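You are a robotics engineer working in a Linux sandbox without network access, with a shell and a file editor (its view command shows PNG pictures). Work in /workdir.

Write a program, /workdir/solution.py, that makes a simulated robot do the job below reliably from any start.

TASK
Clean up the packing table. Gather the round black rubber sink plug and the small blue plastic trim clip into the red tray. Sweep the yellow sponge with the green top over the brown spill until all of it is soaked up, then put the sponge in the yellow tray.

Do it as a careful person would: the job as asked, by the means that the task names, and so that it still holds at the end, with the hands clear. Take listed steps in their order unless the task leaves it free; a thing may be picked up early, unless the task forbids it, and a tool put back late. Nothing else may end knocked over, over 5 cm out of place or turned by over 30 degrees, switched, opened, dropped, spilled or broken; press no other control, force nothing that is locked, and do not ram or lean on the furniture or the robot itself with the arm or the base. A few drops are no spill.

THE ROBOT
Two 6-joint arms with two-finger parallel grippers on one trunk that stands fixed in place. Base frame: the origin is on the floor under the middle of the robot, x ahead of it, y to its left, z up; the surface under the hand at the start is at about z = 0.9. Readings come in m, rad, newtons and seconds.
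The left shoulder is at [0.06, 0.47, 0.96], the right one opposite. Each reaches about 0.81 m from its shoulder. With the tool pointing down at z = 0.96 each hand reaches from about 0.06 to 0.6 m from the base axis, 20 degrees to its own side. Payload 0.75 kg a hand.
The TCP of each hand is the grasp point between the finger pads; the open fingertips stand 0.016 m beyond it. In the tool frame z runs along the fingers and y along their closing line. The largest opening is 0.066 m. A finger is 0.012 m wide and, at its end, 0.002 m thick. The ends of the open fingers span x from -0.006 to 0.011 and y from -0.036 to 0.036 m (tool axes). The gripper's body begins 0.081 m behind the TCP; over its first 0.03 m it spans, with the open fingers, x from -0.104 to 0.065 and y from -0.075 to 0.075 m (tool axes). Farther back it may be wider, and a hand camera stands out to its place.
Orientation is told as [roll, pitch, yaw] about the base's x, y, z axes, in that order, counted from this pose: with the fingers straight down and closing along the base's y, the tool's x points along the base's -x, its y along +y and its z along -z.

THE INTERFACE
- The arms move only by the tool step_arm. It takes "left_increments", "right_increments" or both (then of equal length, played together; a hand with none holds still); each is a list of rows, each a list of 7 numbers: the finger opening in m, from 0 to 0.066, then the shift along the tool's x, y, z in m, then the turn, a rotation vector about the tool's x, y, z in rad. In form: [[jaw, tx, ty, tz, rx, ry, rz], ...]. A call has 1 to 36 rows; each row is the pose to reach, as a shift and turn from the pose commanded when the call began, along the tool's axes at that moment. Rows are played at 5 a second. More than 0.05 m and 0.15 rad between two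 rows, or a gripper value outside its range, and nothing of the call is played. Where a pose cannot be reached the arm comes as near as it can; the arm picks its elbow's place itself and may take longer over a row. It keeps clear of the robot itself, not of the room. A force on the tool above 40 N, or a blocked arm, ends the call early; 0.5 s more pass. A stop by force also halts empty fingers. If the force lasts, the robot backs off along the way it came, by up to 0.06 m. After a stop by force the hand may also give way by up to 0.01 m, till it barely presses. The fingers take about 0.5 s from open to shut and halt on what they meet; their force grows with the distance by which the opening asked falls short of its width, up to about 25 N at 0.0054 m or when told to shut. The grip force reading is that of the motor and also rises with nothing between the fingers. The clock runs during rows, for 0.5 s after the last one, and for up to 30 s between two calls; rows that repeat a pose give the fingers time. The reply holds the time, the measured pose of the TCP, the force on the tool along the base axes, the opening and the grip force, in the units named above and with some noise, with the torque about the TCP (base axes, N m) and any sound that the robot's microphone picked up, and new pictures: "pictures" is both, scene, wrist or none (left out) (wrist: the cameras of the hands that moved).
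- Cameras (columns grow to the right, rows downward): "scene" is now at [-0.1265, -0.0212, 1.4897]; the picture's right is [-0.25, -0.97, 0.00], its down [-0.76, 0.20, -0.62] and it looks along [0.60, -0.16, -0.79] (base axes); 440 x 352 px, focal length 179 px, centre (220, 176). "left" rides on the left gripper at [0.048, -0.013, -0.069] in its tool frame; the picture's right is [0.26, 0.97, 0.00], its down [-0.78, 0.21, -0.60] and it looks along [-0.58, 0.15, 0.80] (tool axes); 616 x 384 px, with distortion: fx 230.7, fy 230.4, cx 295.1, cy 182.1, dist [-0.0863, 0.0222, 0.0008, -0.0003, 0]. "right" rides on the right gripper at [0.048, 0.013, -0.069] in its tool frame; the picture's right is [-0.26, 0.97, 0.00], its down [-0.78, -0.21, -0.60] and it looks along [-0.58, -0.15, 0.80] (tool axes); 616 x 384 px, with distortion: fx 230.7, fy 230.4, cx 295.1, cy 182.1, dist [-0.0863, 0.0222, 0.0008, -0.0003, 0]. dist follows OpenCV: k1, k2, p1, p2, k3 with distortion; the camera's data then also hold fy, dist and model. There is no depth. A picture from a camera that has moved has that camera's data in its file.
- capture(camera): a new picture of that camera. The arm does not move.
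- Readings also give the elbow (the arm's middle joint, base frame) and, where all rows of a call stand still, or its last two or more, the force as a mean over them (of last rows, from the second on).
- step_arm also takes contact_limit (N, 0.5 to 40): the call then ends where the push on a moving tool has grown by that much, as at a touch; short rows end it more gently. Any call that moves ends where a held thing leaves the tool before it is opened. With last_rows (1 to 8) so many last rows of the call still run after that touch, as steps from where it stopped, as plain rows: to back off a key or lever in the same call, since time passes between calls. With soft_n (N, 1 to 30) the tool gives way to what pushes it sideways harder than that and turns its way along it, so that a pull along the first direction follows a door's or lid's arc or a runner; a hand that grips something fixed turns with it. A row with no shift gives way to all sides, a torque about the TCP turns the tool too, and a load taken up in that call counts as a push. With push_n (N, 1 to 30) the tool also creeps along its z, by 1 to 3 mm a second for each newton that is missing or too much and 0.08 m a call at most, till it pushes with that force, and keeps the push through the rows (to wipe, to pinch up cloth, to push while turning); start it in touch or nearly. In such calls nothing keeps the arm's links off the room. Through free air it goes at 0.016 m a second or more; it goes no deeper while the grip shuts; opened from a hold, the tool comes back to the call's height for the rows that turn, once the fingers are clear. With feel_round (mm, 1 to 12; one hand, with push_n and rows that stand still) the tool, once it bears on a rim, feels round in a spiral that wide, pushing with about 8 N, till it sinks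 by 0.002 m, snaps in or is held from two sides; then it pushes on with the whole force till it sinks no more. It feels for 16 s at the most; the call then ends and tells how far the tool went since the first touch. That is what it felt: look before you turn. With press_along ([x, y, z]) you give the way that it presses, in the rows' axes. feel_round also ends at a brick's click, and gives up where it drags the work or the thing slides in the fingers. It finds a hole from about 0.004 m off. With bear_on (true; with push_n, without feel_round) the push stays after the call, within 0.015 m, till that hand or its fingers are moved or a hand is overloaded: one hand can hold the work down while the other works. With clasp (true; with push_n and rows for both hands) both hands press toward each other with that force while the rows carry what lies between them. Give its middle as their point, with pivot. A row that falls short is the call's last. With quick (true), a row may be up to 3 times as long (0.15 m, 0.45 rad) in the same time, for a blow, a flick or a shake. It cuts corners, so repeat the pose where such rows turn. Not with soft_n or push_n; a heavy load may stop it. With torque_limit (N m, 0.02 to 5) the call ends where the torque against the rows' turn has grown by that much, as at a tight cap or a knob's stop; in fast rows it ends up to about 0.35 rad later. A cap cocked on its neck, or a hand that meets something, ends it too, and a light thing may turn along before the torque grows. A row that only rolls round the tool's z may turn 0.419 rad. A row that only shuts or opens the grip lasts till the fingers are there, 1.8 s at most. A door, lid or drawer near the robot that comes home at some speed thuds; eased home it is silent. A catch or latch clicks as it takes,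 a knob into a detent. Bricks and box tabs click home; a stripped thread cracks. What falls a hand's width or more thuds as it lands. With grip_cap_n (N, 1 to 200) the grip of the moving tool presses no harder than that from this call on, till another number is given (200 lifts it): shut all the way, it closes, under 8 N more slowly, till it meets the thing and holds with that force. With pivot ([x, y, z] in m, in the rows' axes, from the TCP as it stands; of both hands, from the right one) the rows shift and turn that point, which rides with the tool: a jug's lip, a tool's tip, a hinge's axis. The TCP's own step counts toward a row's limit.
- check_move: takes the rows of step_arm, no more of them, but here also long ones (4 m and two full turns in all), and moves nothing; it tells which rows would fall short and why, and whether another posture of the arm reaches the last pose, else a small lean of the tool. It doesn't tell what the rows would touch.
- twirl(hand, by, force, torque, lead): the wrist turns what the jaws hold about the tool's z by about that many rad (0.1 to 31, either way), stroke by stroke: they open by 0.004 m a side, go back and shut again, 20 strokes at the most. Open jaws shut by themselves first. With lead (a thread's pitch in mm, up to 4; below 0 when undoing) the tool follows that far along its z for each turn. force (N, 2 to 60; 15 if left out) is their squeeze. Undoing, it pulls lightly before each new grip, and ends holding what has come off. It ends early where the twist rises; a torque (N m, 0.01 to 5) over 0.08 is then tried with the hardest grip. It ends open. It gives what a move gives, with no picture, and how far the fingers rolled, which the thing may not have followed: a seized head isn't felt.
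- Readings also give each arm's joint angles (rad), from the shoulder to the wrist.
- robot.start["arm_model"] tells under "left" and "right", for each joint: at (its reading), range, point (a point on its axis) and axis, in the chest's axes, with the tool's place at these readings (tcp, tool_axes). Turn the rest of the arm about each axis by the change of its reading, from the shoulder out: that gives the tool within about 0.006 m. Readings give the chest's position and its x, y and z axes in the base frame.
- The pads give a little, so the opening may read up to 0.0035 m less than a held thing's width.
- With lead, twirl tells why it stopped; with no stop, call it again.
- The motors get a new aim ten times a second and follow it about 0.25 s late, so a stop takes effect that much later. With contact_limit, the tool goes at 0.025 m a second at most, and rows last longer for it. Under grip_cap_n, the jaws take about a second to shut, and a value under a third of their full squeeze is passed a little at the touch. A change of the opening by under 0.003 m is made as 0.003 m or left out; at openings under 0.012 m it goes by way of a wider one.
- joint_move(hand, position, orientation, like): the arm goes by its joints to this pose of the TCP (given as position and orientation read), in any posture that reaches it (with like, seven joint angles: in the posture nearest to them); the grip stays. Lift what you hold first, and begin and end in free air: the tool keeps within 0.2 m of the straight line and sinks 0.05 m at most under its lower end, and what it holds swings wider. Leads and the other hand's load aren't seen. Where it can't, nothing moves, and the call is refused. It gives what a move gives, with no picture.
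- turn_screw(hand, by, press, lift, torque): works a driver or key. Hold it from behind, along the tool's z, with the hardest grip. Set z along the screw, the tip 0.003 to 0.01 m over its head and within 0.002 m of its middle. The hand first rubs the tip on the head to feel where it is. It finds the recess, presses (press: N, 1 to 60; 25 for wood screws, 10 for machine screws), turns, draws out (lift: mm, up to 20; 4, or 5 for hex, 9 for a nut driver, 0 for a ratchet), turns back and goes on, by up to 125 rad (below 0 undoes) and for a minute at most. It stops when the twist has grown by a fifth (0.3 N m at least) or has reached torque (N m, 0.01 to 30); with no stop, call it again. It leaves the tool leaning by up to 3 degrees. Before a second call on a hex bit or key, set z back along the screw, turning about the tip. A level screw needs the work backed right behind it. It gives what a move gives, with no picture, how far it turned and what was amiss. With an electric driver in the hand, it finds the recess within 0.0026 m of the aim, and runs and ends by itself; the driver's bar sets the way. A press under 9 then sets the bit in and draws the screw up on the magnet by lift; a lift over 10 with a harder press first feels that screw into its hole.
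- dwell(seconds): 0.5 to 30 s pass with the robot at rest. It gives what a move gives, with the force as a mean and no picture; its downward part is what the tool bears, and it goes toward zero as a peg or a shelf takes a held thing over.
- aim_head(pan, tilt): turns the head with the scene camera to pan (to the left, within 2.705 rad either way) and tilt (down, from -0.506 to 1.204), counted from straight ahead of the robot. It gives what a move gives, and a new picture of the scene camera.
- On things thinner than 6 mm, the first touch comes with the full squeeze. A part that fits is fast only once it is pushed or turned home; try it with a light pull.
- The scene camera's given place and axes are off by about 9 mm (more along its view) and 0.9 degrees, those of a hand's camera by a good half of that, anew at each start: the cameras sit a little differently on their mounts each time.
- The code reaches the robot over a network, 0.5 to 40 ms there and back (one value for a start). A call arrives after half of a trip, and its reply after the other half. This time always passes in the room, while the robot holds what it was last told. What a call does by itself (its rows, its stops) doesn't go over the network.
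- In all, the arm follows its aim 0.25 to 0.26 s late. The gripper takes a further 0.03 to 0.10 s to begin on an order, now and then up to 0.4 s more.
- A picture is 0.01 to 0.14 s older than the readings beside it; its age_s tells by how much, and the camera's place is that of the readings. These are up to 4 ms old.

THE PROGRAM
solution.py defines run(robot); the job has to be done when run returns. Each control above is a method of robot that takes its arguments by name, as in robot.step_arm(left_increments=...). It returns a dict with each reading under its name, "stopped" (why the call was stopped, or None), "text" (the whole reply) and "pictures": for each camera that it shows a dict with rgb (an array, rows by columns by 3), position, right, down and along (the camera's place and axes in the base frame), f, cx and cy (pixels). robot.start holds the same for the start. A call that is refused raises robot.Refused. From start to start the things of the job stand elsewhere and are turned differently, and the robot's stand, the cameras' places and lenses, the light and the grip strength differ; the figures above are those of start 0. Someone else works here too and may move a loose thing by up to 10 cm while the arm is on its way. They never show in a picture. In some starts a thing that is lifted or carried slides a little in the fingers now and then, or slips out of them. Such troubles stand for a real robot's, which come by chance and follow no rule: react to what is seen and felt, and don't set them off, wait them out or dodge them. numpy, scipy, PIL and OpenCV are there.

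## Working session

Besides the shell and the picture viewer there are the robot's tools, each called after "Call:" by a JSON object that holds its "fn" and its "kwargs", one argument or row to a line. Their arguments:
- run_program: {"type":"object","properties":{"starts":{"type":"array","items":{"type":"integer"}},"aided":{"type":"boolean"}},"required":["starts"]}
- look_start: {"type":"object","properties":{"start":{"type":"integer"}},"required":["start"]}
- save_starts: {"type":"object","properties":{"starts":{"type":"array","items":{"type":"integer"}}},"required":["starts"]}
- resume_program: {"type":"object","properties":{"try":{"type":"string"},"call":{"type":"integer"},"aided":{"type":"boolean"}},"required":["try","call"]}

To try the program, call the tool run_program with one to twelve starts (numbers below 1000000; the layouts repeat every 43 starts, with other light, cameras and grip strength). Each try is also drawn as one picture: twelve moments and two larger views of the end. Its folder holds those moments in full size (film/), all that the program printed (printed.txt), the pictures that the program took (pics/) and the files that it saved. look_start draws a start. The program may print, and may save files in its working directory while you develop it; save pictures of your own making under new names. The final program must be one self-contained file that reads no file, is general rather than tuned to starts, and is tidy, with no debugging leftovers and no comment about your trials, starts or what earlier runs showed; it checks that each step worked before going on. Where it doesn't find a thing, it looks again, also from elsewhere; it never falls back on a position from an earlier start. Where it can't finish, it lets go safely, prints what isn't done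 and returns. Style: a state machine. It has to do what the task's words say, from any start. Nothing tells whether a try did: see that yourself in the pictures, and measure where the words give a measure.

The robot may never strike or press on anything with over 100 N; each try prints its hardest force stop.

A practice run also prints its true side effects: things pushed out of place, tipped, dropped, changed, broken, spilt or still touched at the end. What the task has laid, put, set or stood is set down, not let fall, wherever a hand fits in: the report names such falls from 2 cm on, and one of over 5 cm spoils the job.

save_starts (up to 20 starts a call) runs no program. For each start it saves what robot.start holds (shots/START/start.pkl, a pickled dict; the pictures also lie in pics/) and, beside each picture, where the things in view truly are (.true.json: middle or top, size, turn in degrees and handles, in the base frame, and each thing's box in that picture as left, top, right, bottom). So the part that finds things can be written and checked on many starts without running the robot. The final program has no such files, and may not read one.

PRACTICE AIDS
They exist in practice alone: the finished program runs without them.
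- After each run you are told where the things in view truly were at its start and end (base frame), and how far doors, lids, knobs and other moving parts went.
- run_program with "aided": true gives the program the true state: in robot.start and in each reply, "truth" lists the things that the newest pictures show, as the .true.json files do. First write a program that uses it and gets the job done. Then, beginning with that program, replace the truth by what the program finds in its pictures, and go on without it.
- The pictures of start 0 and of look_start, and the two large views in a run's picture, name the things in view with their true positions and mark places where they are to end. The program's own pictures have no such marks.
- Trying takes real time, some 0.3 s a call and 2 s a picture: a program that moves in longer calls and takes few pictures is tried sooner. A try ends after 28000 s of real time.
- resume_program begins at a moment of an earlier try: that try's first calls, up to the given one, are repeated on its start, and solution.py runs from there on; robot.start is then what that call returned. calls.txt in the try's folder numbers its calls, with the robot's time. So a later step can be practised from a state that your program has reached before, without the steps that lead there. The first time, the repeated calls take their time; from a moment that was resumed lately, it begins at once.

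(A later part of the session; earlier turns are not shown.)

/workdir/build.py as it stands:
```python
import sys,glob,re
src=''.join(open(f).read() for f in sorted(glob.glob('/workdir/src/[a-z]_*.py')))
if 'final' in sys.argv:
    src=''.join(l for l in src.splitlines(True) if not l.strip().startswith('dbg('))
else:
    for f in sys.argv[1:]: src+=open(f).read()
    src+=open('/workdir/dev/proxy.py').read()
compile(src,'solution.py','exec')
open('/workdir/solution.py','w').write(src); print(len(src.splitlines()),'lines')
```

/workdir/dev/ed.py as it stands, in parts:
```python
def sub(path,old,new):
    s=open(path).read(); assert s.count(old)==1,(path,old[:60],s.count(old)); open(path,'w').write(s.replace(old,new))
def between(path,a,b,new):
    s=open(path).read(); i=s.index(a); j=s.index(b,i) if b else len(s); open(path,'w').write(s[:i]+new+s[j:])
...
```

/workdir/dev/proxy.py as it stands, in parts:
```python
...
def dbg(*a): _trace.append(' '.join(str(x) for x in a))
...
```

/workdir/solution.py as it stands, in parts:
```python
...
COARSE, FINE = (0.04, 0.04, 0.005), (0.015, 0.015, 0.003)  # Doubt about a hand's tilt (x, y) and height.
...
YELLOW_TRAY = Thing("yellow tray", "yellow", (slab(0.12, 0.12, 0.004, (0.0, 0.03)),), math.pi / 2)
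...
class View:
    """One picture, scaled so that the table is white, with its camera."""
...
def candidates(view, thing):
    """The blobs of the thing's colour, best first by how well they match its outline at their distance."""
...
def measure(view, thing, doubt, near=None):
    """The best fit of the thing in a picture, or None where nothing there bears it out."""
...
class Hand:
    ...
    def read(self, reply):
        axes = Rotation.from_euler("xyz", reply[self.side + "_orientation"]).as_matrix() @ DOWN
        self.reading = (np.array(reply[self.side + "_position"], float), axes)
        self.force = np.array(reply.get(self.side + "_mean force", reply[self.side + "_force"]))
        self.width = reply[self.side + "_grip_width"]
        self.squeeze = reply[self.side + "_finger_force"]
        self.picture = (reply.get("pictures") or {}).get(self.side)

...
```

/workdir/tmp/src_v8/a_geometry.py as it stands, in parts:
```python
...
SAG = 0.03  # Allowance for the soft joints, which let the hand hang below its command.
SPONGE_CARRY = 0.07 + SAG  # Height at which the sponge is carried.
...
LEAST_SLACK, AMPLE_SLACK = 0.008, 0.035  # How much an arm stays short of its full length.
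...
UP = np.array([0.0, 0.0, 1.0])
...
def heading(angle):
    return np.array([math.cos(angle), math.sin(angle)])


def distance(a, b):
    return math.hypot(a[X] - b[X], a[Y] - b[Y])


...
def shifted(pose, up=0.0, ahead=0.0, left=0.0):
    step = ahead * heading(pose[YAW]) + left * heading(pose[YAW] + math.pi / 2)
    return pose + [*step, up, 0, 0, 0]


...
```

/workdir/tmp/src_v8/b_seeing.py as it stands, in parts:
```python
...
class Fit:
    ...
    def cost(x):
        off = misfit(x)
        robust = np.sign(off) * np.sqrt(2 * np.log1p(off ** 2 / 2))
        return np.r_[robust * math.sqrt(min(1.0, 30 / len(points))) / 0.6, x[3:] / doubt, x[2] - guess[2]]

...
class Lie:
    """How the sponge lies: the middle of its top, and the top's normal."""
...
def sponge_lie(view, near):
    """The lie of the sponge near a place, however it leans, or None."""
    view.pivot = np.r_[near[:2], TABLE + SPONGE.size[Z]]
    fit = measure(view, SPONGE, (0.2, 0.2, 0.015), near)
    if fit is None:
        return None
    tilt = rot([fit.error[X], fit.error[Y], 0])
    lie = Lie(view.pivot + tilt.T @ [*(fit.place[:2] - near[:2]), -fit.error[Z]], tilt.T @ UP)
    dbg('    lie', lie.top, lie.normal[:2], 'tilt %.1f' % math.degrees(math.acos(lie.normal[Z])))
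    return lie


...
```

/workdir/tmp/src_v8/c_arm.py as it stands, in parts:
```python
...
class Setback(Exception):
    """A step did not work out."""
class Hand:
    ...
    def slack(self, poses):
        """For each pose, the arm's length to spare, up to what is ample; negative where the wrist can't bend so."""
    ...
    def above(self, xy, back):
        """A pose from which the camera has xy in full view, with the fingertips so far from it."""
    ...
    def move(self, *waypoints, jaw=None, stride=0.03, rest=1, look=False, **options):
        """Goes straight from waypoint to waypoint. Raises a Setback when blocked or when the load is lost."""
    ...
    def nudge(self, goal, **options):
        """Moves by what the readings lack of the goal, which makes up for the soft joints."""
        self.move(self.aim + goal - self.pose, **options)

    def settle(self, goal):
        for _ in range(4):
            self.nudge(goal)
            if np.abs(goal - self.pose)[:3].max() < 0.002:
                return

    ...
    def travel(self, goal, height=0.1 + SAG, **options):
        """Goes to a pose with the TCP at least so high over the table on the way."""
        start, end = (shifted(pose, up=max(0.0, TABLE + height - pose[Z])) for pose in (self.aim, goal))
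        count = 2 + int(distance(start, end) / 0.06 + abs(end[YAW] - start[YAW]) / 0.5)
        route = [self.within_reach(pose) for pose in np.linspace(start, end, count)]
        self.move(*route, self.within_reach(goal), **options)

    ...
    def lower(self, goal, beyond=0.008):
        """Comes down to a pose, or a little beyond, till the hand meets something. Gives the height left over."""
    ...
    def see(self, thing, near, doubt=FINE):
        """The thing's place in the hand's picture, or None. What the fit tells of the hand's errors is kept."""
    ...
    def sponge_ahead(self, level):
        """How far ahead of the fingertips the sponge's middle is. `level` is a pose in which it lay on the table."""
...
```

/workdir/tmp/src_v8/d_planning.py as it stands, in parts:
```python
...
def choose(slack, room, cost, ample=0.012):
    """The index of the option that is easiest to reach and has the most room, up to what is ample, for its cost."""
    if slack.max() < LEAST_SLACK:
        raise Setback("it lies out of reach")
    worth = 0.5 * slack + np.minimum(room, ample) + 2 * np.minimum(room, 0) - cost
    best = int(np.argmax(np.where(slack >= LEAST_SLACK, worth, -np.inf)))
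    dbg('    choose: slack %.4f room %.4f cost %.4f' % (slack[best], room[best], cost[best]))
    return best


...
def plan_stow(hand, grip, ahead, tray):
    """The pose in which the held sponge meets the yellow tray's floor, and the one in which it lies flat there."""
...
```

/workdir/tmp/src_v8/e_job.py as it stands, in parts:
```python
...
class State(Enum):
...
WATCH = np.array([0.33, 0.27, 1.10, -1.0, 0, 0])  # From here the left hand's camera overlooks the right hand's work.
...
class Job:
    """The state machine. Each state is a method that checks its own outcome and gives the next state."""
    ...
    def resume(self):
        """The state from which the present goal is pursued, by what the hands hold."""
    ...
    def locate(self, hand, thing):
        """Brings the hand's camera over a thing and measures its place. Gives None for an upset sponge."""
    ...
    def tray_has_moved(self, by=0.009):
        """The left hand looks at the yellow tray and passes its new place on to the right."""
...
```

```bash
cd /workdir && cat > tmp/y1.py <<'E'
import json,numpy as np,sys
from PIL import Image
g={'__name__':'builtins'}; exec(open('/workdir/solution.py').read(),g); globals().update({k:v for k,v in g.items() if k!='__name__'})
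np.set_printoptions(precision=3,suppress=True)
def load(run,n):
    p=f'/workdir/runs/{run}/pics/{n}'; d=json.load(open(p+'.json')); d['rgb']=np.asarray(Image.open(p+'.png').convert('RGB')); return d
for n in ('081_left','139_left','141_left','151_left','222_left','224_left','229_left'):
    v=View(load('104_start790',n)); f=measure(v,YELLOW_TRAY,COARSE)
    print(n,None if f is None else (f.place,f.error,round(f.misfit,2)),[(b.place[:2],round(b.match,2)) for b in candidates(v,YELLOW_TRAY)[:3]])
o=Image.new('RGB',(1200,300))
for i,n in enumerate(('139_left','141_left','151_left')):
    o.paste(Image.fromarray(load('104_start790',n)['rgb']).crop((160,264,320,384)).resize((400,300),Image.LANCZOS),(400*i,0))
o.save('/workdir/tmp/b.png')
E
python3 tmp/y1.py; cat dev/resumed.py; cat dev/proxy.py; grep -n "dbg(" src/*.py | cut -c1-140 | tail -20
```

```text
081_left (array([ 0.633, -0.158,  2.813]), array([ 0.024, -0.047,  0.001]), 0.24) [(array([ 0.611, -0.155]), 0.94)]
139_left (array([ 0.633, -0.158,  1.237]), array([ 0.025, -0.046,  0.002]), 0.22) [(array([ 0.613, -0.155]), 0.94), (array([ 0.699, -0.425]), 0.07)]
141_left (array([ 0.609, -0.166, -0.26 ]), array([-0.014,  0.047,  0.008]), 0.79) [(array([ 0.642, -0.21 ]), 0.5)]
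151_left None [(array([ 0.673, -0.147]), 0.68)]
222_left (array([ 0.734, -0.165,  1.301]), array([ 0.02, -0.04,  0.  ]), 0.55) [(array([ 0.674, -0.162]), 0.68)]
224_left (array([ 0.736, -0.166,  1.303]), array([ 0.023, -0.039,  0.003]), 0.3) [(array([ 0.709, -0.155]), 0.92), (array([ 0.712, -0.41 ]), 0.2)]
229_left (array([ 0.734, -0.163,  2.873]), array([ 0.018, -0.039, -0.   ]), 0.43) [(array([ 0.704, -0.147]), 0.83), (array([ 0.7  , -0.424]), 0.11)]

_MODEL={'left': {'at': [-0.67789, -0.26686, 0.0, 1.66138, -0.00332, 1.77448, -0.67736], 'range': [[-3.05433, 3.05433], [-1.81514, 1.22173], [0.0, 0.0], [0.03491, 3.10669], [-3.05433, 3.05433], [-1.8326, 2.19911], [-3.05433, 3.05433]], 'point': [[0.06, 0.47, -0.0481], [0.06, 0.47, 0.0], [0.06, 0.47, 0.0], [0.0431, 0.4564, 0.3051], [0.1965, 0.5799, 0.3402], [0.2731, 0.6416, 0.3577], [0.2707, 0.6401, 0.253]], 'axis': [[0.0, 0.0, -1.0], [-0.6272, 0.7789, 0.0], [0.0, 0.0, 0.0], [-0.6272, 0.7789, 0.0], [-0.7668, -0.6175, -0.1754], [-0.6276, 0.7785, 0.0033], [0.0234, 0.0147, 0.9996]], 'slides': [False, False, False, False, False, False, False], 'tcp': [0.2685, 0.6387, 0.158], 'tool_axes': [[-0.9997, -0.0018, 0.0227], [-0.0021, 0.9999, -0.0146], [-0.0226, -0.0147, -0.9996]]}, 'right': {'at': [1.04301, 0.19618, 0.0, 1.0938, 0.00087, 1.86174, 1.04336], 'range': [[-3.05433, 3.05433], [-1.81514, 1.22173], [0.0, 0.0], [0.03491, 3.10669], [-3.05433, 3.05433], [-1.8326, 2.19911], [-3.05433, 3.05433]], 'point': [[0.06, -0.47, -0.048], [0.06, -0.47, 0.0], [0.06, -0.47, 0.0], [0.1189, -0.369, 0.2826], [0.2157, -0.203, 0.3381], [0.264, -0.12, 0.3658], [0.2634, -0.1209, 0.2611]], 'axis': [[0.0, 0.0, 1.0], [-0.8639, 0.5036, 0.0], [0.0, 0.0, 0.0], [-0.8639, 0.5036, 0.0], [0.4839, 0.83, 0.2772], [-0.864, 0.5034, 0.0008], [-0.0058, -0.0082, -1.0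]], 'slides': [False, False, False, False, False, False, False], 'tcp': [0.263, -0.1217, 0.1661], 'tool_axes': [[-1.0, 0.0009, 0.005], [0.0008, 1.0, -0.0082], [-0.005, -0.0082, -1.0]]}}
def _patch(robot):
    if 'arm_model' not in robot.start: robot.start['arm_model']=_MODEL
def run(robot):
    _patch(robot)
    Job(robot).run()


import pickle as _pk
np.set_printoptions(precision=4,suppress=True,linewidth=220)
_trace=[]
def dbg(*a): _trace.append(' '.join(str(x) for x in a))
class Proxy:
    def __init__(s,robot): s._r=robot; s.start=robot.start; s.Refused=robot.Refused; s.log=[('start',{},dict(robot.start))]
    def __getattr__(s,n):
        f=getattr(s._r,n)
        def g(**k):
            r=f(**k); s.log.append((n,k,dict(r)))
            side='left' if 'left_increments' in k else 'right' if 'right_increments' in k else None
            if side:
                ex={a:b for a,b in k.items() if 'incr' not in a}
                short=[r[a] for a in r if 'out of reach' in a or 'sound' in a or 'hear' in a]
                dbg(f"  #{len(s.log)-1} {side[0]} t={r['t']:.1f} n={len(k[side+'_increments'])} p={r[side+'_position']} o={r[side+'_orientation']} F={r.get(side+'_mean force',r[side+'_force'])} w={r[side+'_grip_width']} ff={r[side+'_finger_force']} {'pic' if ex.pop('pictures',0) else ''} {ex or ''} {r['stopped'] or ''} {short or ''}")
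            else: dbg(f"  #{len(s.log)-1} {n} {k}")
            return r
        return g
    def dump(s):
        _pk.dump(s.log,open('log.pkl','wb')); open('trace.txt','w').write('\n'.join(_trace)+'\n')
_main=run
def run(robot):
    p=Proxy(robot)
    try: _main(p)
    finally: p.dump()
src/b_seeing.py:194:        dbg('    fit', thing.name, fit.place, 'err', np.degrees(fit.error[:2]).round(1), round(fit.error[2], 4), 'match 
src/b_seeing.py:209:            dbg('    carton', place, fit.place, round(fit.misfit, 2))
src/b_seeing.py:284:    dbg('    lie', lie.top, lie.normal[:2], 'tilt %.1f' % math.degrees(math.acos(lie.normal[Z])))
src/b_seeing.py:320:    dbg('    rough', best)
src/c_arm.py:172:        dbg('    lowered, off', self.pose - goal)
src/c_arm.py:234:        dbg('    calibrate', self.side, self.calibrations, mount, np.linalg.norm(pair @ depths - [0, OPEN, 0]).round(4))
src/c_arm.py:248:        dbg('    see', thing.name, 'UPSET' * (fit.shape is not thing), fit.place, 'twist', np.degrees(cv2.Rodrigues(self.tw
src/c_arm.py:271:        dbg('    ahead', np.percentile(along, 0.5) + SPONGE.size[X], np.percentile(along, 99.5) - SPONGE.size[X])
src/d_planning.py:34:    dbg('    choose: slack %.4f room %.4f cost %.4f' % (slack[best], room[best], cost[best]))
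src/e_job.py:58:            dbg('STATE', state.name)
src/e_job.py:64:                dbg('SETBACK', setback)
src/e_job.py:222:        dbg('    head', {thing.name: place for thing, place in self.left.places.items()})
src/e_job.py:234:            dbg('    in tray?', part.name, blob.place, round(blob.match, 2), 'beyond %.4f' % beyond)
src/e_job.py:252:        dbg('    hands', looker.side, finder.side, self.picker.side, self.carrier.side)
src/e_job.py:380:                dbg('    spill', eye and eye.side, outline.mean(0), np.ptp(outline, axis=0), len(outline))
src/e_job.py:401:                dbg('    sponge top in tray', in_frame(place, tray), bool(fit))
src/e_job.py:474:            dbg('    slide %.1f %.1f %.1f' % (along * 1000, aside * 1000, math.degrees(skew)))
src/e_job.py:507:        dbg('    remains', len(remains), remains.mean(0) if len(remains) else '')
src/e_job.py:523:        dbg('    watched', (watched + self.tray_offset - self.right.places[YELLOW_TRAY]) * 1000)
```

View /workdir/tmp/b.png

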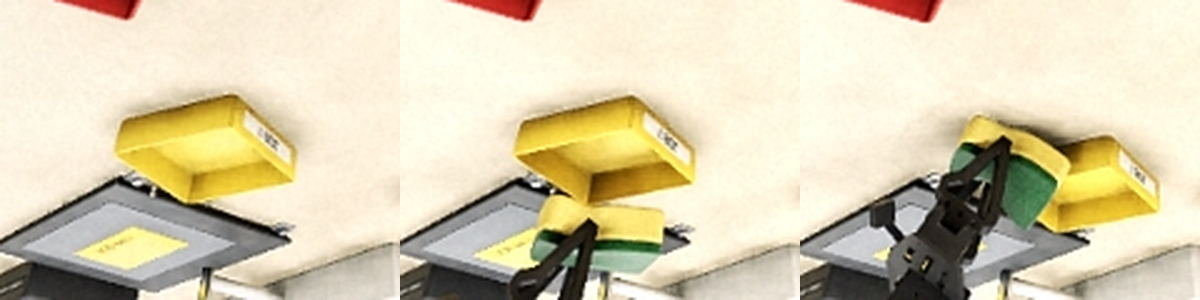

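```bash
cd /workdir && python3 - <<'E'
import pickle,numpy as np
out=pickle.load(open('tmp/yellow.pkl','rb'))
for n,rec in out:
    base=[r for r in rec if r[1]=='left' and r[2][0]=='find_tray' and r[3] is not None]
    w=[r for r in rec if r[1]=='left' and r[2][0]=='tray_has_moved']
    if not base: print(n,'no base'); continue
    b=base[-1][3]
    print(n[4:],' '.join('-' if r[3] is None else '%.0f'%(1000*np.hypot(*(r[3]-b)[:2])) for r in w),end=' | ')
E
grep -n "def tray_has_moved" -A45 src/e_job.py; cat dev/stow.py | head -70; cat dev/ed.py
```

```text
start356 1 1 | start357 1 1 | start358 1 1 | start359 1 1 | start360 3 7 | start361 0 1 | start362 1 7 | start363 1 4 | start364 1 4 | start365 2 3 | start366 1 4 86 89 | start367 1 1 | start368 0 1 2 | start369 1 1 4 | start370 0 - 2 | start371 0 1 3 | start372 5 2 3 | start373 3 - 3 | start374 0 2 11 | start375 2 5 9 | start376 1 1 5 | start377 1 1 5 | start378 0 2 4 | start379 3 3 2 | start380 3 2 3 | start381 0 4 0 | start382 2 3 58 58 58 62 | start383 2 3 11 | start384 1 3 2 | start385 2 5 3 | start386 5 11 - 13 2 | start387 1 1 1 | start388 2 2 3 | start389 1 3 8 | start390 1 3 4 | start391 2 1 3 | start459 3 - 3 | start460 1 1 16 | start461 2 3 7 | start482 4 4 1 | start489 1 3 2 | start497 3 1 4 | start501 1 2 3 | start540 1 - 3 | start544 2 4 1 | start587 1 2 6 | start630 1 4 8 | start673 1 3 4 | 516:    def tray_has_moved(self, by=0.009):
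517-        """The left hand looks at the yellow tray and passes its new place on to the right."""
518-        self.left.move(look=True)
519-        watched = self.left.see(YELLOW_TRAY, None)
520-        if watched is None or self.tray_offset is None:
521-            return False
522-        moved = distance(watched + self.tray_offset, self.right.places[YELLOW_TRAY]) > by
523-        dbg('    watched', (watched + self.tray_offset - self.right.places[YELLOW_TRAY]) * 1000)
524-        if moved:
525-            self.right.places[YELLOW_TRAY] = watched + self.tray_offset
526-        return moved
527-
528-    def stow_sponge(self):
529-        hand = self.right
530-        self.left.travel(WATCH)
531-        self.tray_has_moved()
532-        touching, _ = plan_stow(hand, self.grip, self.ahead, hand.places[YELLOW_TRAY])
533-        hand.travel(shifted(touching, up=0.035 + SAG), height=SPONGE_CARRY + 0.01, look=True)
534-        self.ahead = hand.sponge_ahead(self.grip)
535-        if self.tray_has_moved():
536-            raise Setback("the yellow tray is not where it was")
537-        tray = hand.places[YELLOW_TRAY]
538-        touching, flat = plan_stow(hand, self.grip, self.ahead, tray)
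539-        hand.nudge(shifted(touching, up=0.04))
540-        hand.lower(touching, beyond=0.0)
541-        if self.tray_has_moved(by=0.025):
542-            raise Setback("the yellow tray is no longer under the sponge")
543-        hand.settle(flat)
544-        hand.release()
545-        self.stowed, hand.places[SPONGE] = flat, np.r_[tray[:2], flat[YAW]]
546-        self.resting = STOWED
547-        return State.SEAT_SPONGE
548-
549-    def seat_sponge(self):
550-        """Where an end of the sponge has come down on the rim, the fingers take it again and move it over."""
551-        hand = self.right
552-        lie = sponge_lie(hand.look(), hand.places[SPONGE])
553-        self.resting = STOWED if lie is None or lie.top[Z] < STOWED.top[Z] - 0.002 else lie
554-        slope = self.resting.normal[:2] @ heading(self.stowed[YAW])
555-        if abs(slope) < 0.17 or self.visits[State.SEAT_SPONGE] > 3:
556-            return State.LEAVE_SPONGE
557-        self.stowed = shifted(self.stowed, ahead=math.copysign(0.008, slope))
558-        hand.move(jaw=SPONGE_SQUEEZE, rest=3)
559-        hand.creep(hand.tips[Z] + 0.006)
560-        hand.nudge(shifted(self.stowed, up=0.008), stride=0.005)
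561-        hand.lower(self.stowed, beyond=0.0)
import sys,pickle,glob,re,numpy as np
np.set_printoptions(precision=4,suppress=True,linewidth=200)
for d in sys.argv[1:]:
    log=pickle.load(open(f'/workdir/runs/{d}/log.pkl','rb')); t=open(f'/workdir/runs/{d}/trace.txt').read().splitlines()
    state=None; calls={}
    for l in t:
        if l.startswith('STATE'): state=l.split()[1]
        m=re.match(r'  #(\d+) r',l)
        if m: calls[int(m[1])]=state
    prev=None
    for i in sorted(calls):
        r=log[i][2]; w=r['right_grip_width']
        tag=None
        if prev is not None:
            pw=log[prev][2]['right_grip_width']
            if calls[i]=='PICK_SPONGE' and pw>0.06 and w<0.05: tag='grip'; j=i
            if calls[i]=='STOW_SPONGE' and pw<0.05 and w>0.06: tag='release'; j=prev
        if tag:
            r=log[j][2]; s=[x for x in r.get('truth',[]) if x['name']=='sponge']
            p=r['right_position']; o=r['right_orientation']; lean=-o[1]
            print(d,tag,j,'lean %.2f'%lean,'tip z %.4f corner %.4f'%(p[2]-0.016*np.cos(lean),p[2]-0.016*np.cos(lean)-0.006*np.sin(lean)),[(x['centre'],x['top_z']) for x in s])
        prev=i
def sub(path,old,new):
    s=open(path).read(); assert s.count(old)==1,(path,old[:60],s.count(old)); open(path,'w').write(s.replace(old,new))
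def between(path,a,b,new):
    s=open(path).read(); i=s.index(a); j=s.index(b,i) if b else len(s); open(path,'w').write(s[:i]+new+s[j:])
A='/workdir/src/a_geometry.py'; J='/workdir/src/e_job.py'; P='/workdir/src/d_planning.py'; B='/workdir/src/b_seeing.py'; C='/workdir/src/c_arm.py'
```

```bash
cd /workdir && python3 - <<'E'
import sys; sys.path.insert(0,'dev')
from ed import *
between(J,'    def tray_has_moved(','        hand.settle(flat)\n','''    def watch_tray(self):
        """The yellow tray's place as the left hand sees it, in the right hand's terms, or None."""
        self.left.move(look=True)
        watched = self.left.see(YELLOW_TRAY, None)
        if watched is None or self.tray_offset is None:
            dbg('    watched: none')
            return None
        dbg('    watched', (watched + self.tray_offset - self.right.places[YELLOW_TRAY]) * 1000)
        return watched + self.tray_offset

    def stow_sponge(self):
        """The sponge hides the tray from the hand that holds it, so the other hand watches the tray at each step."""
        hand, setbacks = self.right, self.visits[State.STOW_SPONGE] - 1
        self.left.travel(WATCH)
        if setbacks:  # The sponge is raised out of the left hand's view of the tray.
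            hand.travel(hand.above(hand.places[YELLOW_TRAY], 0.17), height=SPONGE_CARRY)
        first = self.watch_tray()
        if first is not None and distance(first, hand.places[YELLOW_TRAY]) > 0.009:
            hand.places[YELLOW_TRAY] = first
        tray = hand.places[YELLOW_TRAY]
        touching, _ = plan_stow(hand, self.grip, self.ahead, tray)
        hand.travel(shifted(touching, up=0.035 + SAG), height=SPONGE_CARRY + 0.01, look=True)
        self.ahead = hand.sponge_ahead(self.grip)
        seen = self.watch_tray()
        if seen is not None and distance(seen, tray) > 0.012 + 0.008 * setbacks:
            raise Setback("the yellow tray is not where it was")
        touching, flat = plan_stow(hand, self.grip, self.ahead, tray)
        hand.nudge(shifted(touching, up=0.04))
        hand.lower(touching, beyond=0.0)
        seen = self.watch_tray()
        vanished = seen is None and first is not None and setbacks < 2
        if vanished or (seen is not None and distance(seen, tray) > 0.025 + 0.004 * setbacks):
            raise Setback("the yellow tray is not to be seen under the sponge")
''')
sub(B,'''    lie = Lie(view.pivot + tilt.T @ [*(fit.place[:2] - near[:2]), -fit.error[Z]], tilt.T @ UP)
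    dbg('    lie', lie.top, lie.normal[:2], 'tilt %.1f' % math.degrees(math.acos(lie.normal[Z])))
    return lie
''','''    dbg('    lie', view.pivot + tilt.T @ [*(fit.place[:2] - near[:2]), -fit.error[Z]], (tilt.T @ UP)[:2])
    return Lie(view.pivot + tilt.T @ [*(fit.place[:2] - near[:2]), -fit.error[Z]], tilt.T @ UP)
''')
sub(P,'''    best = int(np.argmax(np.where(slack >= LEAST_SLACK, worth, -np.inf)))
    dbg('    choose: slack %.4f room %.4f cost %.4f' % (slack[best], room[best], cost[best]))
    return best
''','''    return int(np.argmax(np.where(slack >= LEAST_SLACK, worth, -np.inf)))
''')
E
cat > dev/exp27.py <<'E'

# test only: skip gathering, and leave out the close look at the yellow tray, so that a move of it meets the stowing
def _find_tray(self):
    left, right = self.left, self.right
    left.travel(WATCH)
    tray = self.locate(right, YELLOW_TRAY)
    watched = left.see(YELLOW_TRAY, tray, COARSE)
    self.tray_found, self.tray_offset = True, None if watched is None else tray - watched
    return self.resume()
Job.find_tray=_find_tray
def run(robot):
    j=Job(robot); j.goals=j.goals[2:]; j.run()
E
python3 build.py; grep -l "yellow tray is not" runs/0[6-9]*/printed.txt runs/10*/printed.txt | awk -F'[/_]' '{printf "%s ",$3}'
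```

```text
1643 lines
start286 start346 start352 start360 start363 start371 start386 start441 start540 start706 start743 start752 start755 start768 start776 start792 
```

Call:
{"fn": "run_program", "kwargs": {
  "starts": [790,382,366]
}}

```text
start 790: the program ran to its end; ended at 293 s after 164 calls; force stops 0; side effects: none; picture: runs/105_start790/film.png
truly, at the start (base frame, m): trim clip middle [0.493, 0.186, 0.909], turned 124.0 degrees; parts tray middle [0.378, 0.027, 0.92], turned 19.0 degrees; sink plug middle [0.563, 0.264, 0.91], turned -112.0 degrees; sponge middle [0.345, -0.261, 0.916]; parts tray middle [0.617, -0.16, 0.915], turned 160.0 degrees; brake pad box middle [0.38, -0.45, 0.937], turned -86.0 degrees
truly, at the end (base frame, m): trim clip middle [0.383, 0.01, 0.913], turned 101.0 degrees; parts tray middle [0.37, 0.027, 0.92], turned 18.0 degrees; sink plug middle [0.365, 0.043, 0.914], turned -160.0 degrees; sponge middle [0.617, -0.158, 0.92]; parts tray middle [0.617, -0.16, 0.915], turned 160.0 degrees; brake pad box middle [0.38, -0.45, 0.937], turned -86.0 degrees; fuel filter box middle [0.38, -0.63, 0.97], turned -98.0 degrees
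truly, parts that move: top packing table drawer slides from 0 (shut) to 336 (open) mm: 0 at the start, 0 to 0 on the way, 0 at the end; second packing table drawer slides from 0 (shut) to 336 (open) mm: 0 at the start, 0 to 0 on the way, 0 at the end
The job is done.

start 382: the program ran to its end; ended at 273 s after 142 calls; force stops 0; side effects: none; picture: runs/105_start382/film.png
truly, at the start (base frame, m): trim clip middle [0.339, 0.298, 0.909], turned 84.0 degrees; parts tray middle [0.321, 0.141, 0.92], turned 12.0 degrees; sink plug middle [0.563, 0.221, 0.91], turned 111.0 degrees; sponge middle [0.305, -0.153, 0.916]; parts tray middle [0.515, -0.116, 0.915], turned -42.0 degrees; brake pad box middle [0.38, -0.35, 0.937], turned -86.0 degrees
truly, at the end (base frame, m): trim clip middle [0.302, 0.161, 0.913], turned -76.0 degrees; parts tray middle [0.313, 0.141, 0.92], turned 12.0 degrees; sink plug middle [0.32, 0.123, 0.914], turned 55.0 degrees; sponge middle [0.517, -0.118, 0.92]; parts tray middle [0.515, -0.116, 0.915], turned -42.0 degrees; fuel filter box middle [0.38, -0.53, 0.97], turned -98.0 degrees; brake pad box middle [0.38, -0.35, 0.937], turned -86.0 degrees; parts tray middle [0.37, -0.75, 0.93], turned -90.0 degrees
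truly, parts that move: top packing table drawer slides from 0 (shut) to 336 (open) mm: 0 at the start, 0 to 0 on the way, 0 at the end; second packing table drawer slides from 0 (shut) to 336 (open) mm: 0 at the start, 0 to 0 on the way, 0 at the end
PICK_PART: the trim clip is not where it was
The job is done.

start 366: the program ran to its end; ended at 291 s after 173 calls; force stops 0; side effects: none; picture: runs/105_start366/film.png
truly, at the start (base frame, m): trim clip middle [0.366, 0.198, 0.909], turned -159.0 degrees; parts tray middle [0.423, 0.079, 0.92], turned -157.0 degrees; sink plug middle [0.655, 0.194, 0.91], turned 164.0 degrees; sponge middle [0.448, -0.155, 0.916]; parts tray middle [0.637, -0.135, 0.915], turned 11.0 degrees; brake pad box middle [0.43, -0.4, 0.937], turned -86.0 degrees
truly, at the end (base frame, m): trim clip middle [0.409, 0.105, 0.913], turned 109.0 degrees; parts tray middle [0.424, 0.085, 0.92], turned -157.0 degrees; sink plug middle [0.448, 0.079, 0.914], turned 167.0 degrees; sponge middle [0.636, -0.136, 0.92]; parts tray middle [0.637, -0.135, 0.915], turned 11.0 degrees; fuel filter box middle [0.43, -0.58, 0.97], turned -98.0 degrees; brake pad box middle [0.43, -0.4, 0.937], turned -86.0 degrees
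truly, parts that move: top packing table drawer slides from 0 (shut) to 336 (open) mm: 0 at the start, 0 to 0 on the way, 0 at the end; second packing table drawer slides from 0 (shut) to 336 (open) mm: 0 at the start, 0 to 0 on the way, 0 at the end; scanner clear key slides from 0 (shut) to 4 (open) mm: -0 at the start, -0 to -0 on the way, -0 at the end
The job is done.
```

```bash
cd /workdir && cat > dev/exp28.py <<'E'

# test only: the first two looks of the stowing report the tray off its place, as if it were moved just after them
_watch=Job.watch_tray
_fake={'left':2}
def _faulty(self):
    seen=_watch(self)
    if _fake['left']:
        _fake['left']-=1
        if 'at' not in _fake: _fake['at']=self.right.places[YELLOW_TRAY]+_fake['d']
        return _fake['at'].copy()
    return seen
Job.watch_tray=_faulty
def run(robot):
    rng=np.random.default_rng(int(robot.start['left_position'][0]*1e4)+int(robot.start['right_position'][2]*1e4))
    a=rng.uniform(0.6,4.4); _fake['d']=np.r_[rng.uniform(0.03,0.1)*heading(a),0]
    print('offset',(_fake['d'][:2]*1000).round())
    j=Job(robot); j.goals=j.goals[3:]; j.run()
E
python3 build.py dev/exp28.py
```

```text
1660 lines
```

Call:
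{"fn": "run_program", "kwargs": {
  "starts": [0,1,2,3,4,5,6,7,8,9]
}}

```text
start 0: the program ran to its end; ended at 173 s after 124 calls; force stops 0; side effects: none; picture: runs/106_start0/film.png
truly, at the start (base frame, m): parts tray middle [0.317, 0.02, 0.92], turned 177.0 degrees; sink plug middle [0.507, 0.098, 0.91], turned 132.0 degrees; sponge middle [0.404, -0.312, 0.916]; parts tray middle [0.637, -0.13, 0.915], turned -99.0 degrees; brake pad box middle [0.38, -0.45, 0.937], turned -86.0 degrees
truly, at the end (base frame, m): trim clip middle [0.487, 0.243, 0.909], turned -3.0 degrees; parts tray middle [0.317, 0.02, 0.92], turned 177.0 degrees; sink plug middle [0.507, 0.098, 0.91], turned 132.0 degrees; sponge middle [0.645, -0.132, 0.92]; parts tray middle [0.642, -0.13, 0.915], turned -99.0 degrees; brake pad box middle [0.38, -0.45, 0.937], turned -86.0 degrees; fuel filter box middle [0.38, -0.63, 0.97], turned -98.0 degrees
truly, parts that move: top packing table drawer slides from 0 (shut) to 336 (open) mm: 0 at the start, 0 to 0 on the way, 0 at the end; scanner clear key slides from 0 (shut) to 4 (open) mm: -0 at the start, -0 to -0 on the way, -0 at the end; second packing table drawer slides from 0 (shut) to 336 (open) mm: 0 at the start, 0 to 0 on the way, 0 at the end
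offset [-63. -39.]
STOW_SPONGE: the yellow tray is not to be seen under the sponge
The job is done.

start 1: the program ran to its end; ended at 140 s after 94 calls; force stops 0; side effects: none; picture: runs/106_start1/film.png
truly, at the start (base frame, m): trim clip middle [0.464, 0.32, 0.909], turned -179.0 degrees; parts tray middle [0.539, 0.078, 0.92], turned 39.0 degrees; sink plug middle [0.496, 0.253, 0.91], turned -90.0 degrees; sponge middle [0.421, -0.244, 0.916]; parts tray middle [0.622, -0.154, 0.915], turned -99.0 degrees; brake pad box middle [0.43, -0.4, 0.937], turned -86.0 degrees
truly, at the end (base frame, m): trim clip middle [0.464, 0.32, 0.909], turned -179.0 degrees; parts tray middle [0.539, 0.078, 0.92], turned 39.0 degrees; sink plug middle [0.496, 0.253, 0.91], turned -90.0 degrees; sponge middle [0.621, -0.151, 0.92]; parts tray middle [0.623, -0.157, 0.915], turned -96.0 degrees; fuel filter box middle [0.43, -0.58, 0.97], turned -98.0 degrees; brake pad box middle [0.43, -0.4, 0.937], turned -86.0 degrees; parts tray middle [0.42, -0.8, 0.93], turned -90.0 degrees
truly, parts that move: top packing table drawer slides from 0 (shut) to 336 (open) mm: 0 at the start, 0 to 0 on the way, 0 at the end; second packing table drawer slides from 0 (shut) to 336 (open) mm: 0 at the start, 0 to 0 on the way, 0 at the end
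offset [-2. 91.]
STOW_SPONGE: the yellow tray is not to be seen under the sponge
The job is done.

start 2: the program ran to its end; ended at 120 s after 76 calls; force stops 0; side effects: none; picture: runs/106_start2/film.png
truly, at the start (base frame, m): trim clip middle [0.452, 0.233, 0.909], turned -128.0 degrees; parts tray middle [0.437, 0.016, 0.92], turned 168.0 degrees; sink plug middle [0.47, 0.154, 0.91], turned 16.0 degrees; sponge middle [0.356, -0.293, 0.916]; parts tray middle [0.604, -0.159, 0.915], turned -42.0 degrees; brake pad box middle [0.38, -0.45, 0.937], turned -86.0 degrees
truly, at the end (base frame, m): trim clip middle [0.452, 0.233, 0.909], turned -128.0 degrees; parts tray middle [0.437, 0.016, 0.92], turned 168.0 degrees; sink plug middle [0.47, 0.154, 0.91], turned 16.0 degrees; sponge middle [0.608, -0.162, 0.92]; parts tray middle [0.603, -0.16, 0.915], turned -42.0 degrees; brake pad box middle [0.38, -0.45, 0.937], turned -86.0 degrees; fuel filter box middle [0.38, -0.63, 0.97], turned -98.0 degrees
truly, parts that move: top packing table drawer slides from 0 (shut) to 336 (open) mm: 0 at the start, 0 to 0 on the way, 0 at the end; second packing table drawer slides from 0 (shut) to 336 (open) mm: 0 at the start, 0 to 0 on the way, 0 at the end
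offset [-70.  56.]
STOW_SPONGE: the yellow tray is not to be seen under the sponge
The job is done.

start 3: the program ran to its end; ended at 132 s after 86 calls; force stops 0; side effects: none; picture: runs/106_start3/film.png
truly, at the start (base frame, m): trim clip middle [0.403, 0.346, 0.909], turned 179.0 degrees; parts tray middle [0.426, 0.131, 0.92], turned -27.0 degrees; sink plug middle [0.665, 0.199, 0.91], turned -20.0 degrees; sponge middle [0.319, -0.189, 0.916]; parts tray middle [0.617, -0.133, 0.915], turned -152.0 degrees; brake pad box middle [0.38, -0.4, 0.937], turned -86.0 degrees
truly, at the end (base frame, m): trim clip middle [0.403, 0.346, 0.909], turned 179.0 degrees; parts tray middle [0.426, 0.131, 0.92], turned -27.0 degrees; sink plug middle [0.665, 0.199, 0.91], turned -20.0 degrees; sponge middle [0.679, -0.127, 0.92]; parts tray middle [0.676, -0.124, 0.915], turned -152.0 degrees; fuel filter box middle [0.38, -0.58, 0.97], turned -98.0 degrees; brake pad box middle [0.38, -0.4, 0.937], turned -86.0 degrees; parts tray middle [0.37, -0.8, 0.93], turned -90.0 degrees
truly, parts that move: top packing table drawer slides from 0 (shut) to 336 (open) mm: 0 at the start, 0 to 0 on the way, 0 at the end; scanner clear key slides from 0 (shut) to 4 (open) mm: -0 at the start, -0 to -0 on the way, -0 at the end; second packing table drawer slides from 0 (shut) to 336 (open) mm: 0 at the start, 0 to 0 on the way, 0 at the end
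offset [16. 51.]
FIND_TRAY: the yellow tray is not where it was
STOW_SPONGE: the yellow tray is not to be seen under the sponge
The job is done.

start 4: the program ran to its end; ended at 119 s after 77 calls; force stops 0; side effects: none; picture: runs/106_start4/film.png
truly, at the start (base frame, m): trim clip middle [0.366, 0.077, 0.909], turned -149.0 degrees; parts tray middle [0.538, -0.014, 0.92], turned 8.0 degrees; sink plug middle [0.579, 0.187, 0.91], turned 46.0 degrees; sponge middle [0.353, -0.273, 0.916]; parts tray middle [0.619, -0.206, 0.915], turned -33.0 degrees; brake pad box middle [0.43, -0.45, 0.937], turned -86.0 degrees
truly, at the end (base frame, m): trim clip middle [0.366, 0.077, 0.909], turned -149.0 degrees; parts tray middle [0.538, -0.014, 0.92], turned 8.0 degrees; sink plug middle [0.579, 0.187, 0.91], turned 46.0 degrees; sponge middle [0.625, -0.2, 0.92]; parts tray middle [0.621, -0.203, 0.915], turned -34.0 degrees; brake pad box middle [0.43, -0.45, 0.937], turned -86.0 degrees; fuel filter box middle [0.43, -0.63, 0.97], turned -98.0 degrees
truly, parts that move: top packing table drawer slides from 0 (shut) to 336 (open) mm: 0 at the start, 0 to 0 on the way, 0 at the end; second packing table drawer slides from 0 (shut) to 336 (open) mm: 0 at the start, 0 to 0 on the way, 0 at the end; scanner clear key slides from 0 (shut) to 4 (open) mm: -0 at the start, -0 to -0 on the way, -0 at the end
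offset [-84. -54.]
STOW_SPONGE: the yellow tray is not to be seen under the sponge
The job is done.

start 5: the program ran to its end; ended at 104 s after 68 calls; force stops 0; side effects: none; picture: runs/106_start5/film.png
truly, at the start (base frame, m): trim clip middle [0.381, 0.169, 0.909], turned -91.0 degrees; parts tray middle [0.427, 0.074, 0.92], turned -103.0 degrees; sink plug middle [0.463, 0.301, 0.91], turned -143.0 degrees; sponge middle [0.302, -0.181, 0.916]; parts tray middle [0.505, -0.204, 0.915], turned -43.0 degrees; brake pad box middle [0.38, -0.4, 0.937], turned -86.0 degrees
truly, at the end (base frame, m): trim clip middle [0.381, 0.169, 0.909], turned -91.0 degrees; parts tray middle [0.427, 0.074, 0.92], turned -103.0 degrees; sink plug middle [0.463, 0.301, 0.91], turned -143.0 degrees; sponge middle [0.506, -0.191, 0.92]; parts tray middle [0.506, -0.203, 0.915], turned -43.0 degrees; fuel filter box middle [0.38, -0.58, 0.97], turned -98.0 degrees; brake pad box middle [0.38, -0.4, 0.937], turned -86.0 degrees; parts tray middle [0.37, -0.8, 0.93], turned -90.0 degrees
truly, parts that move: top packing table drawer slides from 0 (shut) to 336 (open) mm: 0 at the start, 0 to 0 on the way, 0 at the end; scanner clear key slides from 0 (shut) to 4 (open) mm: -0 at the start, -0 to -0 on the way, -0 at the end; second packing table drawer slides from 0 (shut) to 336 (open) mm: 0 at the start, 0 to 0 on the way, 0 at the end
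offset [ 1. 35.]
The job is done.

start 6: the program ran to its end; ended at 124 s after 82 calls; force stops 0; side effects: none; picture: runs/106_start6/film.png
truly, at the start (base frame, m): trim clip middle [0.384, 0.262, 0.909], turned 12.0 degrees; parts tray middle [0.349, 0.16, 0.92], turned 175.0 degrees; sink plug middle [0.578, 0.256, 0.91], turned -68.0 degrees; sponge middle [0.388, -0.161, 0.916]; parts tray middle [0.596, -0.08, 0.915], turned -93.0 degrees; brake pad box middle [0.38, -0.35, 0.937], turned -86.0 degrees
truly, at the end (base frame, m): trim clip middle [0.384, 0.262, 0.909], turned 12.0 degrees; parts tray middle [0.349, 0.16, 0.92], turned 175.0 degrees; sink plug middle [0.578, 0.256, 0.91], turned -68.0 degrees; sponge middle [0.599, -0.077, 0.92]; parts tray middle [0.596, -0.08, 0.915], turned -93.0 degrees; fuel filter box middle [0.38, -0.53, 0.97], turned -98.0 degrees; brake pad box middle [0.38, -0.35, 0.937], turned -86.0 degrees; parts tray middle [0.37, -0.75, 0.93], turned -90.0 degrees
truly, parts that move: top packing table drawer slides from 0 (shut) to 336 (open) mm: 0 at the start, 0 to 0 on the way, 0 at the end; second packing table drawer slides from 0 (shut) to 336 (open) mm: 0 at the start, 0 to 0 on the way, 0 at the end
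offset [57. 64.]
STOW_SPONGE: the yellow tray is not to be seen under the sponge
The job is done.

start 7: the program ran to its end; ended at 115 s after 75 calls; force stops 0; side effects: none; picture: runs/106_start7/film.png
truly, at the start (base frame, m): trim clip middle [0.378, 0.203, 0.909], turned 28.0 degrees; parts tray middle [0.472, 0.055, 0.92], turned 0.0 degrees; sink plug middle [0.526, 0.167, 0.91], turned -20.0 degrees; sponge middle [0.349, -0.264, 0.916]; parts tray middle [0.597, -0.155, 0.915], turned 10.0 degrees; brake pad box middle [0.38, -0.45, 0.937], turned -86.0 degrees
truly, at the end (base frame, m): trim clip middle [0.378, 0.203, 0.909], turned 28.0 degrees; parts tray middle [0.472, 0.055, 0.92], turned 0.0 degrees; sink plug middle [0.526, 0.167, 0.91], turned -20.0 degrees; sponge middle [0.596, -0.158, 0.92]; parts tray middle [0.596, -0.156, 0.915], turned 10.0 degrees; brake pad box middle [0.38, -0.45, 0.937], turned -86.0 degrees; fuel filter box middle [0.38, -0.63, 0.97], turned -98.0 degrees
truly, parts that move: top packing table drawer slides from 0 (shut) to 336 (open) mm: 0 at the start, 0 to 0 on the way, 0 at the end; second packing table drawer slides from 0 (shut) to 336 (open) mm: 0 at the start, 0 to 0 on the way, 0 at the end
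offset [-12.  42.]
STOW_SPONGE: the yellow tray is not to be seen under the sponge
The job is done.

start 8: the program ran to its end; ended at 145 s after 97 calls; force stops 0; side effects: none; picture: runs/106_start8/film.png
truly, at the start (base frame, m): trim clip middle [0.497, 0.209, 0.909], turned 7.0 degrees; parts tray middle [0.476, 0.081, 0.92], turned -38.0 degrees; sink plug middle [0.665, 0.185, 0.91], turned 162.0 degrees; sponge middle [0.413, -0.248, 0.916]; parts tray middle [0.596, -0.099, 0.915], turned -81.0 degrees; brake pad box middle [0.43, -0.4, 0.937], turned -86.0 degrees
truly, at the end (base frame, m): trim clip middle [0.497, 0.209, 0.909], turned 7.0 degrees; parts tray middle [0.476, 0.081, 0.92], turned -38.0 degrees; sink plug middle [0.665, 0.185, 0.91], turned 162.0 degrees; sponge middle [0.592, -0.103, 0.92]; parts tray middle [0.592, -0.103, 0.915], turned -83.0 degrees; fuel filter box middle [0.43, -0.58, 0.97], turned -98.0 degrees; brake pad box middle [0.43, -0.4, 0.937], turned -86.0 degrees; parts tray middle [0.42, -0.8, 0.93], turned -90.0 degrees
truly, parts that move: top packing table drawer slides from 0 (shut) to 336 (open) mm: 0 at the start, 0 to 0 on the way, 0 at the end; second packing table drawer slides from 0 (shut) to 336 (open) mm: 0 at the start, 0 to 0 on the way, 0 at the end; scanner clear key slides from 0 (shut) to 4 (open) mm: -0 at the start, -0 to -0 on the way, -0 at the end
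offset [-28.  48.]
STOW_SPONGE: the yellow tray is not to be seen under the sponge
The job is done.

start 9: the program ran to its end; ended at 122 s after 80 calls; force stops 0; side effects: none; picture: runs/106_start9/film.png
truly, at the start (base frame, m): trim clip middle [0.403, 0.127, 0.909], turned -127.0 degrees; parts tray middle [0.508, 0.049, 0.92], turned -53.0 degrees; sink plug middle [0.615, 0.261, 0.91], turned -48.0 degrees; sponge middle [0.496, -0.244, 0.916]; parts tray middle [0.637, -0.189, 0.915], turned 48.0 degrees; brake pad box middle [0.48, -0.45, 0.937], turned -86.0 degrees
truly, at the end (base frame, m): trim clip middle [0.403, 0.127, 0.909], turned -127.0 degrees; parts tray middle [0.508, 0.049, 0.92], turned -53.0 degrees; sink plug middle [0.615, 0.261, 0.91], turned -48.0 degrees; sponge middle [0.637, -0.188, 0.92]; parts tray middle [0.638, -0.189, 0.915], turned 48.0 degrees; brake pad box middle [0.48, -0.45, 0.937], turned -86.0 degrees; fuel filter box middle [0.48, -0.63, 0.97], turned -98.0 degrees
truly, parts that move: top packing table drawer slides from 0 (shut) to 336 (open) mm: 0 at the start, 0 to 0 on the way, 0 at the end; second packing table drawer slides from 0 (shut) to 336 (open) mm: 0 at the start, 0 to 0 on the way, 0 at the end
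offset [-96.  13.]
STOW_SPONGE: the yellow tray is not to be seen under the sponge
The job is done.
```

```bash
cd /workdir && python3 build.py final && cp solution.py tmp/final_v9.py && rm -rf tmp/src_v9 && cp -r src tmp/src_v9 && python3 dev/lint.py; grep -nE "dbg|truth|open\(|pickle|tray_has_moved" solution.py; awk 'length>120' solution.py | wc -l; diff tmp/final_v8.py solution.py
```

```text
1597 lines
unused top ['run']
Thing unused methods []
View unused methods []
Blob unused methods []
Fit unused methods []
Lie unused methods []
Setback unused methods []
Hand unused methods []
State unused methods []
Job unused methods []
stored never read set()
0
462,463c462
<     lie = Lie(view.pivot + tilt.T @ [*(fit.place[:2] - near[:2]), -fit.error[Z]], tilt.T @ UP)
<     return lie
---
>     return Lie(view.pivot + tilt.T @ [*(fit.place[:2] - near[:2]), -fit.error[Z]], tilt.T @ UP)
803,804c802
<     best = int(np.argmax(np.where(slack >= LEAST_SLACK, worth, -np.inf)))
<     return best
---
>     return int(np.argmax(np.where(slack >= LEAST_SLACK, worth, -np.inf)))
1510,1511c1508,1509
<     def tray_has_moved(self, by=0.009):
<         """The left hand looks at the yellow tray and passes its new place on to the right."""
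---
>     def watch_tray(self):
>         """The yellow tray's place as the left hand sees it, in the right hand's terms, or None."""
1515,1519c1513,1514
<             return False
<         moved = distance(watched + self.tray_offset, self.right.places[YELLOW_TRAY]) > by
<         if moved:
<             self.right.places[YELLOW_TRAY] = watched + self.tray_offset
<         return moved
---
>             return None
>         return watched + self.tray_offset
1522c1517,1518
<         hand = self.right
---
>         """The sponge hides the tray from the hand that holds it, so the other hand watches the tray at each step."""
>         hand, setbacks = self.right, self.visits[State.STOW_SPONGE] - 1
1524,1525c1520,1526
<         self.tray_has_moved()
<         touching, _ = plan_stow(hand, self.grip, self.ahead, hand.places[YELLOW_TRAY])
---
>         if setbacks:  # The sponge is raised out of the left hand's view of the tray.
>             hand.travel(hand.above(hand.places[YELLOW_TRAY], 0.17), height=SPONGE_CARRY)
>         first = self.watch_tray()
>         if first is not None and distance(first, hand.places[YELLOW_TRAY]) > 0.009:
>             hand.places[YELLOW_TRAY] = first
>         tray = hand.places[YELLOW_TRAY]
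>         touching, _ = plan_stow(hand, self.grip, self.ahead, tray)
1528c1529,1530
<         if self.tray_has_moved():
---
>         seen = self.watch_tray()
>         if seen is not None and distance(seen, tray) > 0.012 + 0.008 * setbacks:
1530d1531
<         tray = hand.places[YELLOW_TRAY]
1534,1535c1535,1538
<         if self.tray_has_moved(by=0.025):
<             raise Setback("the yellow tray is no longer under the sponge")
---
>         seen = self.watch_tray()
>         vanished = seen is None and first is not None and setbacks < 2
>         if vanished or (seen is not None and distance(seen, tray) > 0.025 + 0.004 * setbacks):
>             raise Setback("the yellow tray is not to be seen under the sponge")
```

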